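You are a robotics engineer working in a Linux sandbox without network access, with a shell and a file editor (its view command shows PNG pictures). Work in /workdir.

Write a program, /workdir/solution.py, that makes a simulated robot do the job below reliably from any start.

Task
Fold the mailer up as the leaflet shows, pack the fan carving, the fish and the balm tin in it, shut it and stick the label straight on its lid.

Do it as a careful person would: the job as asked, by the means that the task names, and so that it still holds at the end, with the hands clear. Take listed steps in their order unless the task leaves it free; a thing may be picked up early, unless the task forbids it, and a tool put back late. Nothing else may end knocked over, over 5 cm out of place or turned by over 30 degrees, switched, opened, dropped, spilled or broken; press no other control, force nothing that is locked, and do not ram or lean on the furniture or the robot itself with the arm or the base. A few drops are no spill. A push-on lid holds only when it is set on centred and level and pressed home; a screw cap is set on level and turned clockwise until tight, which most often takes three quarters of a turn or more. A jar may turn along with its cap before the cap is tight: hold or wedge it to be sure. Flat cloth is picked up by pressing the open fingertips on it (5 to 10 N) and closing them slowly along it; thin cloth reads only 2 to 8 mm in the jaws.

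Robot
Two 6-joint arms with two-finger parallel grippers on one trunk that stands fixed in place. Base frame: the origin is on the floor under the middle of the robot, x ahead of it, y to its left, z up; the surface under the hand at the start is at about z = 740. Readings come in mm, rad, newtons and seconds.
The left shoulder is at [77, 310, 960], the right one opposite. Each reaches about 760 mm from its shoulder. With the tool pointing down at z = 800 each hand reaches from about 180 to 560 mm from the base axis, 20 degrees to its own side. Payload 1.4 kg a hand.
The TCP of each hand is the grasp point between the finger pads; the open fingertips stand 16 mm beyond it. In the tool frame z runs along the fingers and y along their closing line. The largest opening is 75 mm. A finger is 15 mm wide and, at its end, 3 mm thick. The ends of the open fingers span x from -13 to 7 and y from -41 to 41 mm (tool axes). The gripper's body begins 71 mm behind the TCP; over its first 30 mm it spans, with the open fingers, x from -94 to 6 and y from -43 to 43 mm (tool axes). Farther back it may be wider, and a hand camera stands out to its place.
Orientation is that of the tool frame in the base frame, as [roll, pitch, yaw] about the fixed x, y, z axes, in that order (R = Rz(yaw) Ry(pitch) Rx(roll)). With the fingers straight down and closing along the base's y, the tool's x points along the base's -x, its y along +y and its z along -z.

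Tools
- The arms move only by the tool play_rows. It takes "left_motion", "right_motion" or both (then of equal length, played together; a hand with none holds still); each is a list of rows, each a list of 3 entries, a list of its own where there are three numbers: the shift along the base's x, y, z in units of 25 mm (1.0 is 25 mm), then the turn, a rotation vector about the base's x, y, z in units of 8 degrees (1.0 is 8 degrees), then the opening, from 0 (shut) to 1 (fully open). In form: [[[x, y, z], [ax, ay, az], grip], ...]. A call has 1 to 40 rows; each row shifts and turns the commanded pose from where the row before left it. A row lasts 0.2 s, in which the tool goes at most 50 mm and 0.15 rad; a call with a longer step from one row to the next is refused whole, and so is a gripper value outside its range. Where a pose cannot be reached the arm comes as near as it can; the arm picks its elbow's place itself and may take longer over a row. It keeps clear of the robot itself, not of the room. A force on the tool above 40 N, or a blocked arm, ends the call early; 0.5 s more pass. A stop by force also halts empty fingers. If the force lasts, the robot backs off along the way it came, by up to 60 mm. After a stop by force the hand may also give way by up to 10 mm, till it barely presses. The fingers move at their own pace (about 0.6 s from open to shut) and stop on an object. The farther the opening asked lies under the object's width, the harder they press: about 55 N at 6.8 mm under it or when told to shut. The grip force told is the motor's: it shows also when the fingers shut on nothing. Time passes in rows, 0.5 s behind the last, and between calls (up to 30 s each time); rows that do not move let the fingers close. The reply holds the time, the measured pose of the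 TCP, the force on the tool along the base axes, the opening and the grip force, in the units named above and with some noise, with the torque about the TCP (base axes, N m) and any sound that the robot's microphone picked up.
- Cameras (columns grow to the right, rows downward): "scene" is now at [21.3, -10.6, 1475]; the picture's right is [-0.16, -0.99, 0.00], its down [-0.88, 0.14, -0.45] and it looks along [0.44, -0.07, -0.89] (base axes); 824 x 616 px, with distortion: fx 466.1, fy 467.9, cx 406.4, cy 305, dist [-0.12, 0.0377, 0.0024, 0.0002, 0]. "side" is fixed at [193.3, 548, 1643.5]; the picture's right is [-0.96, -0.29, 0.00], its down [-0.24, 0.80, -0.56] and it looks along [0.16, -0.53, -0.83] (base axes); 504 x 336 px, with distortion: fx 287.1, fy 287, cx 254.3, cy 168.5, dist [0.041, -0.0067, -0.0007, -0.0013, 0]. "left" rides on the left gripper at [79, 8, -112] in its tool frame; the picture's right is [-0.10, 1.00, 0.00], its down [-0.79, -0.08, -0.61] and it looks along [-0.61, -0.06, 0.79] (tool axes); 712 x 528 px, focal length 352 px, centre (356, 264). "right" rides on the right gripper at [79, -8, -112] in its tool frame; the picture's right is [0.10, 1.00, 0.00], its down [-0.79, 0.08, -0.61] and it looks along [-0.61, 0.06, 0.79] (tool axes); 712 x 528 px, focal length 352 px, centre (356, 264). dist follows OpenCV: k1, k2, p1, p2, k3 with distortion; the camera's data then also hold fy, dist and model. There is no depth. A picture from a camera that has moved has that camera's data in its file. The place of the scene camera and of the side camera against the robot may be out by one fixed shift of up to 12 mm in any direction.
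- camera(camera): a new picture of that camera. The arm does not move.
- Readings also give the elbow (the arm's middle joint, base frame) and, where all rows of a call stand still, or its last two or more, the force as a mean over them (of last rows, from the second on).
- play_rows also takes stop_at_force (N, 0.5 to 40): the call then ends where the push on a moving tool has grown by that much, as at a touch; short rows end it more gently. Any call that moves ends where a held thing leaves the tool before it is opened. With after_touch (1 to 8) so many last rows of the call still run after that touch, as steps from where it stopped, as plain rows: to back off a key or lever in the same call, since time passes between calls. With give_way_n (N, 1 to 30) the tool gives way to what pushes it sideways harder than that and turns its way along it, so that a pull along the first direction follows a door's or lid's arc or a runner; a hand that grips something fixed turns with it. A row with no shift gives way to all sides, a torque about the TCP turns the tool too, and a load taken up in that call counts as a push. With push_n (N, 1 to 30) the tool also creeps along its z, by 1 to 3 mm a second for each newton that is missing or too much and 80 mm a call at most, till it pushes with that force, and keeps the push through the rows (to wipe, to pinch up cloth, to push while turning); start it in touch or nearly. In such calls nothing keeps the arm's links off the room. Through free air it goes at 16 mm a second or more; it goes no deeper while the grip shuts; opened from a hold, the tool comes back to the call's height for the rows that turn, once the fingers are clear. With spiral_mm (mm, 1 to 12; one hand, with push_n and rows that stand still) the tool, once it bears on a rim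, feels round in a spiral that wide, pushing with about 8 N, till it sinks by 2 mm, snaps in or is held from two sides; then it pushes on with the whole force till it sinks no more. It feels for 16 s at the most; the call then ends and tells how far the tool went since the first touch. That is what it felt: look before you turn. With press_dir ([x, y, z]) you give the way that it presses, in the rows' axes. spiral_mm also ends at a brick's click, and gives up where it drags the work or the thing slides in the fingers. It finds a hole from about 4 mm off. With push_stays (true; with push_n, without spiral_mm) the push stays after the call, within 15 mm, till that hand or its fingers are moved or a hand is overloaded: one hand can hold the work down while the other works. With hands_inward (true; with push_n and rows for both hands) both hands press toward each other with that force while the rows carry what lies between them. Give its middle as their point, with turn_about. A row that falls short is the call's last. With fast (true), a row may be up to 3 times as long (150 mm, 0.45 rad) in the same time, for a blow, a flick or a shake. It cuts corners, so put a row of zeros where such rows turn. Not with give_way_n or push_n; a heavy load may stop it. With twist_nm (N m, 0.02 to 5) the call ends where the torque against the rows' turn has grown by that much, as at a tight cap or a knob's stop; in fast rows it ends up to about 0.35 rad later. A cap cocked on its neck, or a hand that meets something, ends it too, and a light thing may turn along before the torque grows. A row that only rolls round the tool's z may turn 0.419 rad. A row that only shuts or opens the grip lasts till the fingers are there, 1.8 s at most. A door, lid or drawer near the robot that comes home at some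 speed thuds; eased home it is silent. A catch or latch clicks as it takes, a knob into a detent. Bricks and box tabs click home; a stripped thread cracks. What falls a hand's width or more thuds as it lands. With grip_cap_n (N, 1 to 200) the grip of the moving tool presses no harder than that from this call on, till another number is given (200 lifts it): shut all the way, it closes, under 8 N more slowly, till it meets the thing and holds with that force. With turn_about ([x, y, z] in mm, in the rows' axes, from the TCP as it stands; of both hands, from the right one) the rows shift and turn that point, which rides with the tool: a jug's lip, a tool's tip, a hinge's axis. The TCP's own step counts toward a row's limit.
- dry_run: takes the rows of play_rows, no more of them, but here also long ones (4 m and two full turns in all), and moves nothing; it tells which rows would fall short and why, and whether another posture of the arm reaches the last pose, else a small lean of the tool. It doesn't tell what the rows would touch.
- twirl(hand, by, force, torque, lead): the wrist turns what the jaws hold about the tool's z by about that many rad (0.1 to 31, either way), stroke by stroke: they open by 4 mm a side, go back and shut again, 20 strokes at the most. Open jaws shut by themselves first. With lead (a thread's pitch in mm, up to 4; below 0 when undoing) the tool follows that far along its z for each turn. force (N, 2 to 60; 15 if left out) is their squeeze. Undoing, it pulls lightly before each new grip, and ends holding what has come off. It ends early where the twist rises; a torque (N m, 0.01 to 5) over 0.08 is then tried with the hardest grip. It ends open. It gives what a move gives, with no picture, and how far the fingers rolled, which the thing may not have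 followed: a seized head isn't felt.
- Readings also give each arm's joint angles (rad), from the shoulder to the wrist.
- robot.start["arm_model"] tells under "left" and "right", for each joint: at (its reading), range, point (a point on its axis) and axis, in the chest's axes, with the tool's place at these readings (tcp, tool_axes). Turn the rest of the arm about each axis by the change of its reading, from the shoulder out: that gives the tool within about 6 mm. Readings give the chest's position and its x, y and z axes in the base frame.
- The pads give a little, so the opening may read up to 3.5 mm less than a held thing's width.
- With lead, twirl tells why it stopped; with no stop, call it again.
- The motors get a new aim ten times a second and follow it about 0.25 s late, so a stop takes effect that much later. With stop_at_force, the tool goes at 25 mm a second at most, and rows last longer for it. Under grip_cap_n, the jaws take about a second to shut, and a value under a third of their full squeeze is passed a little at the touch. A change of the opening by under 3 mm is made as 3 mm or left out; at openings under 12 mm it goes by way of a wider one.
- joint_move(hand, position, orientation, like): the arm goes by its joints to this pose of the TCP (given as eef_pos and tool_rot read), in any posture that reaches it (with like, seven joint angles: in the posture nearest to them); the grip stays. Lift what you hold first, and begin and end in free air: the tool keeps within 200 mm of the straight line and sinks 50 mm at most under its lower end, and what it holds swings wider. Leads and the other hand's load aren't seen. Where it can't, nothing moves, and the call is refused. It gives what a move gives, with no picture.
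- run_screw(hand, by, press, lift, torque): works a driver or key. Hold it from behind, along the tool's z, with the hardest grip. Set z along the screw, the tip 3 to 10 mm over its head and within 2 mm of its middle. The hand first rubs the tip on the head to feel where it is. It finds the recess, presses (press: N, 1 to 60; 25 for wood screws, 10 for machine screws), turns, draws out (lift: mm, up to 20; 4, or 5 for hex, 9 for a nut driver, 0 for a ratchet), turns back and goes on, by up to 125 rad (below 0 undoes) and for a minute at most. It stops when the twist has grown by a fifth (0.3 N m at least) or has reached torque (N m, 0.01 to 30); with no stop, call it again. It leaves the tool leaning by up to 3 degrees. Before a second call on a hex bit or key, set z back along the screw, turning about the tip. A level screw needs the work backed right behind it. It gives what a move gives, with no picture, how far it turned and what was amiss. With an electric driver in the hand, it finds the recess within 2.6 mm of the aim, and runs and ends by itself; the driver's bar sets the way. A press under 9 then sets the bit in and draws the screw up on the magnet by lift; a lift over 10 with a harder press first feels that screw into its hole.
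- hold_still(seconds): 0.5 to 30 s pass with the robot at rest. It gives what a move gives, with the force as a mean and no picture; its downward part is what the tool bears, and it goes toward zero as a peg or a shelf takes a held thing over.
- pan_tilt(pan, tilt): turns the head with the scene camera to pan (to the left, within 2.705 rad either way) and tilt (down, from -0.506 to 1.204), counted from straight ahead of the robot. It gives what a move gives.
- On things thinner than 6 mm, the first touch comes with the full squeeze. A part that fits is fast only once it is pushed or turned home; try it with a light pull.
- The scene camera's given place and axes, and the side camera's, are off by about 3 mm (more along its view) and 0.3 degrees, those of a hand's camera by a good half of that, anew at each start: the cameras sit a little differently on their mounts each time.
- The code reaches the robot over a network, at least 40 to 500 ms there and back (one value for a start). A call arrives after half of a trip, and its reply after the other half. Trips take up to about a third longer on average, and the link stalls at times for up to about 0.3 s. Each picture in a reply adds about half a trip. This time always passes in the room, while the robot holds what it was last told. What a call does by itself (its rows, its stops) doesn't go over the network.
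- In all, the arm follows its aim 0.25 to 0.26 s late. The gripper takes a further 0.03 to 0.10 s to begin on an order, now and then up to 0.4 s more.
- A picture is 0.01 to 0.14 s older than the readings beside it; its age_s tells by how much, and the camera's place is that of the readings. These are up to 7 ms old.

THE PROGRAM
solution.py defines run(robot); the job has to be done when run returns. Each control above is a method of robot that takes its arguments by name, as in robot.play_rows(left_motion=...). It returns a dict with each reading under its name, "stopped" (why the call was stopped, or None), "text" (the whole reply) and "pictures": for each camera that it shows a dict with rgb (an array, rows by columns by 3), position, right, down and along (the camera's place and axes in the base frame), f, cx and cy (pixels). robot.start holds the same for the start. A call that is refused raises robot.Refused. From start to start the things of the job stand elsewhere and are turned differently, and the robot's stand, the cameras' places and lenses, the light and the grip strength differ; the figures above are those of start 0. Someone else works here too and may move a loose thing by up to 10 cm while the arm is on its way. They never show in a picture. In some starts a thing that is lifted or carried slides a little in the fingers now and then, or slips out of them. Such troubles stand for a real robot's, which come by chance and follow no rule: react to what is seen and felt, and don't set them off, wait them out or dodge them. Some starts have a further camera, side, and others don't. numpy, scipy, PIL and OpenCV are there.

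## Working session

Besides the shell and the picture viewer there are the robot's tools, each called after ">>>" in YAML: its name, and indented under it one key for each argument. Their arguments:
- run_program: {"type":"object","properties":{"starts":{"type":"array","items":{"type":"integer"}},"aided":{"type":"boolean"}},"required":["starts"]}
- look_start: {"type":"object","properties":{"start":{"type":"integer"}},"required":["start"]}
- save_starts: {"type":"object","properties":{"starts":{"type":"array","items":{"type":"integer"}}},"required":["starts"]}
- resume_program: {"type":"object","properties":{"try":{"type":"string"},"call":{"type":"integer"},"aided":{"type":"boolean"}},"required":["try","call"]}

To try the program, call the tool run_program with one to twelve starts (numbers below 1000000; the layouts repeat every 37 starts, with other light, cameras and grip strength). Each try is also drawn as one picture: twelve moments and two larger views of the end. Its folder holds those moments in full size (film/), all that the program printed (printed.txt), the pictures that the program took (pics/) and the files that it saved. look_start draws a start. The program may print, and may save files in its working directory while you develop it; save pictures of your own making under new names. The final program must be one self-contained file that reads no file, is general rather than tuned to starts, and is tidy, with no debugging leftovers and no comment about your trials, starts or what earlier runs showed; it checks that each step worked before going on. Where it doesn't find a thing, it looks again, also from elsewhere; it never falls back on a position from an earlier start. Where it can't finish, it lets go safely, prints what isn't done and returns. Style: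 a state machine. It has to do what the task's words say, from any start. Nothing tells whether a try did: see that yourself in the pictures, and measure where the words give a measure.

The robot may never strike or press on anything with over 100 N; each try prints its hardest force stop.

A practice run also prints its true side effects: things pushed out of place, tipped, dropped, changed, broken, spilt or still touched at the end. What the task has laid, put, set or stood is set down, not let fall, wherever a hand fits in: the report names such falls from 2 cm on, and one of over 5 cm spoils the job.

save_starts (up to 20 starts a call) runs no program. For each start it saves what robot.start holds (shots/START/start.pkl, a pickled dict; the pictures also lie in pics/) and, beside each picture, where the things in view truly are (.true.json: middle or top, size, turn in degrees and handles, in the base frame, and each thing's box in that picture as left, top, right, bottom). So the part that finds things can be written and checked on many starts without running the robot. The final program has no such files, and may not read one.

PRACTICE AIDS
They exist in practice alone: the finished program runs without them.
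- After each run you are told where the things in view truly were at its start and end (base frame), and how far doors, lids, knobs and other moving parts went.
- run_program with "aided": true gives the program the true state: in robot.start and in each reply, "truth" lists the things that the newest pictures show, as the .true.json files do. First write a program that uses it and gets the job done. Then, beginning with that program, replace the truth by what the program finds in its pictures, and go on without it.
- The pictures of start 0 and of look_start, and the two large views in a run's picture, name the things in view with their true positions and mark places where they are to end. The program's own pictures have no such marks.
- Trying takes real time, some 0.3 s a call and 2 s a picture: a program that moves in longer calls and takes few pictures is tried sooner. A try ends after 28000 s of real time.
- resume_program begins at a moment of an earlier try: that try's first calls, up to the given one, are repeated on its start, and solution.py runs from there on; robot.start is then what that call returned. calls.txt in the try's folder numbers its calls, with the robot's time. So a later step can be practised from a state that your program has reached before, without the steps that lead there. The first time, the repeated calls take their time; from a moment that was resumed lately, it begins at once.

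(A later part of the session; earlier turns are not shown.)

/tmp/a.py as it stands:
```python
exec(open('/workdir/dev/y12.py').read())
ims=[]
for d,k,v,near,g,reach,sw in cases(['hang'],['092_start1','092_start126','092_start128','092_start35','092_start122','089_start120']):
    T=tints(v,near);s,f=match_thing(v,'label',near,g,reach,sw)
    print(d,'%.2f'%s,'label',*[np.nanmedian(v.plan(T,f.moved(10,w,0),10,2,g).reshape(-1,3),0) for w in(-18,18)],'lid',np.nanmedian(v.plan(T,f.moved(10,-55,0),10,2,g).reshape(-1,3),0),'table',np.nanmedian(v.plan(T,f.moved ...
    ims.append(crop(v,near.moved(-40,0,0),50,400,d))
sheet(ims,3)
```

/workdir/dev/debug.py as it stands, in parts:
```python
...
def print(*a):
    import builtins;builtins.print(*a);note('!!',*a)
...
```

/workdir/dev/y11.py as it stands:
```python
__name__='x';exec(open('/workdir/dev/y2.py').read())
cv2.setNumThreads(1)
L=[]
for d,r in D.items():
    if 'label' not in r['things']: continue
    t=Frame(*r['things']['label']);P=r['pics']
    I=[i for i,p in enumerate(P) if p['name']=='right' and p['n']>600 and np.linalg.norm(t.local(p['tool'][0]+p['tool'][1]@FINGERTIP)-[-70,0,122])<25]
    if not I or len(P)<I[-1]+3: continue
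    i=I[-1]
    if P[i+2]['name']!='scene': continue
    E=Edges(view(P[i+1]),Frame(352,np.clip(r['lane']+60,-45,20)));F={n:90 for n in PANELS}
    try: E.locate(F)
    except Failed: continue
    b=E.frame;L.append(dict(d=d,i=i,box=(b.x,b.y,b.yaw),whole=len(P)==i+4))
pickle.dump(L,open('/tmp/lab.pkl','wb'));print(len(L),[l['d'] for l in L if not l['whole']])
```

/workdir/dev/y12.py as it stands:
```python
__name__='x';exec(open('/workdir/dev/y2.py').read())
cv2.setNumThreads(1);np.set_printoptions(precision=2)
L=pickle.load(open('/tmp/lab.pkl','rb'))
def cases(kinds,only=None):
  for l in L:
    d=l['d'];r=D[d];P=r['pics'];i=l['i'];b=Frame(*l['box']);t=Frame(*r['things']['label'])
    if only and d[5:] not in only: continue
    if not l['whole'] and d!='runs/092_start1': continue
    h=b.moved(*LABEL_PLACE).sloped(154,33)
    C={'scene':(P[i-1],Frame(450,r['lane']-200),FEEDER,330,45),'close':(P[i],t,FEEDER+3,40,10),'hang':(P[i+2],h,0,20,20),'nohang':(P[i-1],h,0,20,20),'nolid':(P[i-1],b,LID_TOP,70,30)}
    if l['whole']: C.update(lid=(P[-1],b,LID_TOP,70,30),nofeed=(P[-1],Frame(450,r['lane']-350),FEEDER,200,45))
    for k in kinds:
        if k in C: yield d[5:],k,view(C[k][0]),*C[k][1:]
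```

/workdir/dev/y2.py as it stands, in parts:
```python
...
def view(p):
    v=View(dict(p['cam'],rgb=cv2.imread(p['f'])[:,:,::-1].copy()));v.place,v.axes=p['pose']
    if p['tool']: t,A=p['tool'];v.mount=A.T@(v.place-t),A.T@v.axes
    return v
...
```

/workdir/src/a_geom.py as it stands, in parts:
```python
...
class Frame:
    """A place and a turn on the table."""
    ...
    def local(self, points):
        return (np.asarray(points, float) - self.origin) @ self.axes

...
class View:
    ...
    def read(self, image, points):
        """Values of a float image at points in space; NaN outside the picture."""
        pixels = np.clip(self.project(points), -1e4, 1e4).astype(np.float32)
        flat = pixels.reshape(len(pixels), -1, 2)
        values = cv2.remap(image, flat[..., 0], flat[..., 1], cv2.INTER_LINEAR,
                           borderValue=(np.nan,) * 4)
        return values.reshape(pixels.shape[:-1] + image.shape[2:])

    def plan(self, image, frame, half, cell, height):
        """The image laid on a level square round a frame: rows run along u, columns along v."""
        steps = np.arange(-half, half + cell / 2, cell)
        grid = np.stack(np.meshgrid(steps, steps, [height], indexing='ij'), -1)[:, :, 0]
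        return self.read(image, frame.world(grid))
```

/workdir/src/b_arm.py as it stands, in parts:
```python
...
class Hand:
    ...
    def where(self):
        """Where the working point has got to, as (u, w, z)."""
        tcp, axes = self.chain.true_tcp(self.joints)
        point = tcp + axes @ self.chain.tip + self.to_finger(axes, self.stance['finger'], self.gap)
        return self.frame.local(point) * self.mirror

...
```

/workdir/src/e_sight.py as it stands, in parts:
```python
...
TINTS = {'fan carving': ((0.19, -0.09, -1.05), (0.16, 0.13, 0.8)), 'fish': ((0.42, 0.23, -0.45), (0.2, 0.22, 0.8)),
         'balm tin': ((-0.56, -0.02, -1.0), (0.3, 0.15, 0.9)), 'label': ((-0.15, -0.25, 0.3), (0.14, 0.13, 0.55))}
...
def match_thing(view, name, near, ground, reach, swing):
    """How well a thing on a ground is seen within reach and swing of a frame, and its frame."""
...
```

View /tmp/m.jpg

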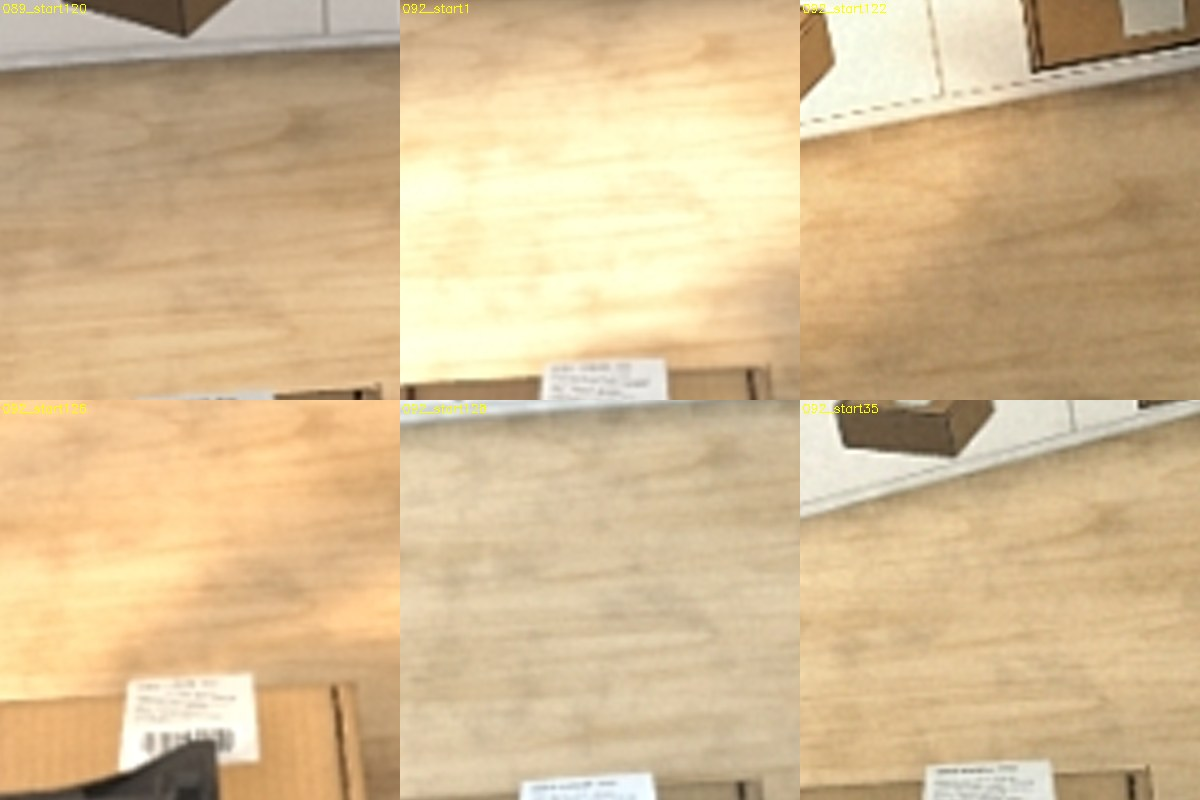

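```bash
cd /workdir && export OMP_NUM_THREADS=1; sed -i "s/F={n:90 for n in PANELS}/F={n:90*(n!='floor') for n in PANELS}/" dev/y11.py; time python3 dev/y11.py; python3 /tmp/a.py
```

```text
75 ['runs/083_start8', 'runs/084_start17', 'runs/084_start18', 'runs/084_start19', 'runs/084_start27', 'runs/084_start29', 'runs/084_start36', 'runs/084_start58', 'runs/084_start63', 'runs/085_start14', 'runs/085_start5', 'runs/092_start1']
089_start120 0.53 label [-0.16 -0.24  0.06] [-0.16 -0.25 -0.01] lid [ 0.03  0.03 -0.47] table [-0.    0.01  0.02] rgb [[224.0, 221.0, 216.0], [207.0, 203.0, 198.0], [142.0, 114.0, 85.0], [229.0, 193.0, 146.0]]
092_start1 0.16 label [-0.03 -0.21 -0.09] [-0.02 -0.2  -0.1 ] lid [ 0.15  0.09 -0.41] table [ 0.04  0.01 -0.02] rgb [[231.0, 229.0, 225.0], [231.0, 226.0, 221.0], [180.0, 148.0, 108.0], [254.0, 234.0, 185.0]]
092_start122 0.61 label [-0.15 -0.23  0.25] [-0.15 -0.23  0.19] lid [ 0.02  0.04 -0.3 ] table [-0.   -0.01 -0.04] rgb [[216.0, 208.0, 189.0], [201.0, 194.0, 178.0], [133.0, 106.0, 74.0], [171.0, 143.0, 103.0]]
092_start126 0.51 label [-0.13 -0.24  0.06] [-0.1  -0.23  0.01] lid [ 0.12  0.08 -0.16] table [ 0.07 -0.01 -0.15] rgb [[255.0, 252.0, 231.0], [246.0, 235.0, 214.0], [230.0, 176.0, 117.0], [226.0, 182.0, 132.0]]
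092_start128 0.50 label [-0.14 -0.2   0.14] [-0.14 -0.21  0.1 ] lid [ 0.02  0.05 -0.31] table [-0.   -0.01 -0.03] rgb [[239.0, 250.0, 254.0], [227.0, 238.0, 243.0], [162.0, 144.0, 112.0], [211.0, 192.0, 161.0]]
092_start35 0.52 label [-0.14 -0.23  0.07] [-0.15 -0.22  0.02] lid [ 0.02  0.05 -0.28] table [ 0.   -0.   -0.05] rgb [[226.0, 226.0, 216.0], [213.0, 215.0, 206.0], [169.0, 143.0, 103.0], [213.0, 185.0, 142.0]]
real	1m16.613s
user	1m16.490s
sys	0m0.100s
```

View /tmp/m.jpg

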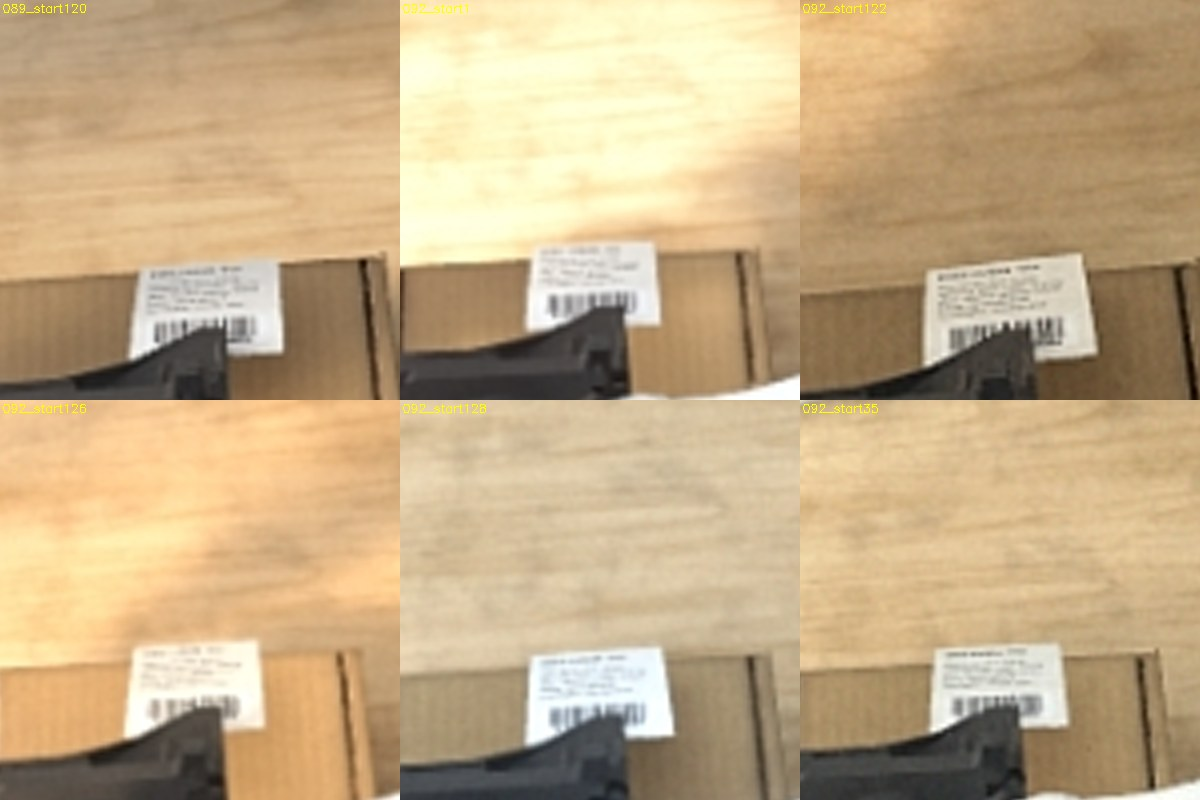

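```bash
cd /workdir && export OMP_NUM_THREADS=1; cat > /tmp/t2.py <<'E'
def tints(view, near):
    rgb = cv2.GaussianBlur(view.rgb.astype(np.float32), (0, 0), 0.7)
    logs = np.log(rgb + 4)
    image = np.dstack([logs[..., :2] - logs[..., 1:], logs[..., :2].mean(2)])
    table = view.plan(np.where(rgb[..., :1] < 250, image, np.nan), Frame(near.x, near.y), 200, 5, 0).reshape(-1, 3)
    table = table[table[:, :2].sum(1) > np.nanpercentile(table[:, :2].sum(1), 80) - 0.2]
    return image - np.median(table[table[:, 2] >= np.median(table[:, 2])], 0)
E
cat > /tmp/b.py <<'E'
exec(open('/workdir/dev/y12.py').read())
exec(open('/tmp/t2.py').read())
if len(sys.argv)>1: TINTS['label']=eval(sys.argv[1])
R={}
for d,k,v,near,g,reach,sw in cases(['scene','close','hang','lid','nohang','nolid','nofeed']):
    s,f=match_thing(v,'label',near,g,reach,sw);R.setdefault(k,[]).append((s,d,np.nanmedian(v.plan(tints(v,near),f,26,2,g).reshape(-1,3),0),np.r_[near.local(f.origin)[:2],f.yaw-near.yaw]))
for k,S in R.items():
    S.sort(key=lambda r:r[0]);print(k,len(S),np.percentile([r[0] for r in S],[0,5,50,95,100]),'tint',*np.percentile([r[2] for r in S],[0,50,100],axis=0))
    if k[:2]!='no':print('    ',*['%.2f %s %s'%r[:3] for r in S[:4]])
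E
python3 /tmp/b.py > /tmp/b1.txt & python3 /tmp/b.py "((-0.14,-0.25,0.25),(0.16,0.14,0.7))" > /tmp/b2.txt; wait; cat /tmp/b1.txt; echo; cat /tmp/b2.txt
```

```text
scene 64 [0.63 0.78 0.85 0.89 0.9 ] tint [-0.21 -0.31 -0.06] [-0.15 -0.24  0.17] [-0.12 -0.2   0.23]
     0.63 092_start126 [-0.21 -0.31  0.23] 0.72 087_start34 [-0.18 -0.29 -0.06] 0.78 086_start57 [-0.13 -0.2   0.11] 0.78 092_start17 [-0.14 -0.27  0.09]
close 64 [0.56 0.76 0.83 0.88 0.9 ] tint [-0.2  -0.31  0.1 ] [-0.14 -0.22  0.22] [-0.11 -0.16  0.32]
     0.56 086_start57 [-0.11 -0.16  0.22] 0.71 085_start0 [-0.14 -0.22  0.24] 0.72 092_start17 [-0.16 -0.31  0.22] 0.76 088_start105 [-0.19 -0.27  0.22]
hang 64 [0.44 0.49 0.59 0.62 0.66] tint [-0.18 -0.27 -0.12] [-0.15 -0.23  0.11] [-0.11 -0.19  0.18]
     0.44 089_start121 [-0.14 -0.22  0.09] 0.45 086_start57 [-0.12 -0.19  0.11] 0.48 087_start53 [-0.15 -0.23  0.09] 0.49 087_start34 [-0.18 -0.27 -0.12]
lid 63 [0.63 0.73 0.87 0.9  0.91] tint [-0.21 -0.32  0.03] [-0.15 -0.25  0.23] [-0.1  -0.18  0.29]
     0.63 086_start57 [-0.11 -0.18  0.13] 0.67 086_start61 [-0.1  -0.2   0.17] 0.71 092_start128 [-0.11 -0.19  0.18] 0.73 088_start107 [-0.1  -0.21  0.15]
nohang 64 [0.   0.   0.   0.   0.01] tint [ 0.01  0.01 -0.5 ] [ 0.03  0.06 -0.2 ] [0.05 0.07 0.  ]
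nolid 64 [0.   0.   0.   0.01 0.06] tint [-0.   -0.   -0.51] [ 0.03  0.06 -0.22] [0.06 0.08 0.01]
nofeed 63 [0.03 0.04 0.14 0.38 0.43] tint [-0.21 -0.3  -0.65] [-0.12 -0.21  0.02] [0.01 0.02 0.36]

scene 64 [0.52 0.73 0.78 0.83 0.84] tint [-0.21 -0.31 -0.06] [-0.15 -0.24  0.17] [-0.12 -0.2   0.23]
     0.52 092_start126 [-0.21 -0.31  0.23] 0.69 087_start31 [-0.15 -0.24  0.15] 0.72 088_start110 [-0.15 -0.23  0.16] 0.73 092_start17 [-0.14 -0.27  0.09]
close 64 [0.58 0.69 0.79 0.84 0.85] tint [-0.2  -0.31  0.1 ] [-0.14 -0.22  0.22] [-0.11 -0.16  0.32]
     0.58 086_start57 [-0.11 -0.16  0.23] 0.64 085_start0 [-0.14 -0.22  0.23] 0.67 092_start17 [-0.16 -0.31  0.22] 0.69 092_start126 [-0.2  -0.27  0.32]
hang 64 [0.47 0.54 0.62 0.65 0.69] tint [-0.18 -0.27 -0.12] [-0.15 -0.23  0.11] [-0.11 -0.19  0.18]
     0.47 089_start121 [-0.14 -0.22  0.1 ] 0.51 086_start57 [-0.12 -0.19  0.12] 0.52 087_start53 [-0.15 -0.23  0.09] 0.54 089_start119 [-0.15 -0.23  0.13]
lid 63 [0.72 0.77 0.86 0.89 0.9 ] tint [-0.21 -0.32  0.03] [-0.15 -0.25  0.23] [-0.1  -0.18  0.29]
     0.72 086_start57 [-0.11 -0.18  0.13] 0.72 092_start126 [-0.21 -0.32  0.22] 0.76 086_start61 [-0.1  -0.2   0.17] 0.77 092_start128 [-0.11 -0.19  0.18]
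nohang 64 [0.   0.   0.   0.01 0.01] tint [ 0.01  0.01 -0.5 ] [ 0.03  0.06 -0.2 ] [0.05 0.07 0.  ]
nolid 64 [0.01 0.01 0.01 0.01 0.06] tint [-0.   -0.   -0.51] [ 0.03  0.06 -0.22] [0.06 0.08 0.01]
nofeed 63 [0.07 0.08 0.16 0.41 0.45] tint [-0.2  -0.3  -0.66] [-0.13 -0.22 -0.03] [0.01 0.02 0.36]
```

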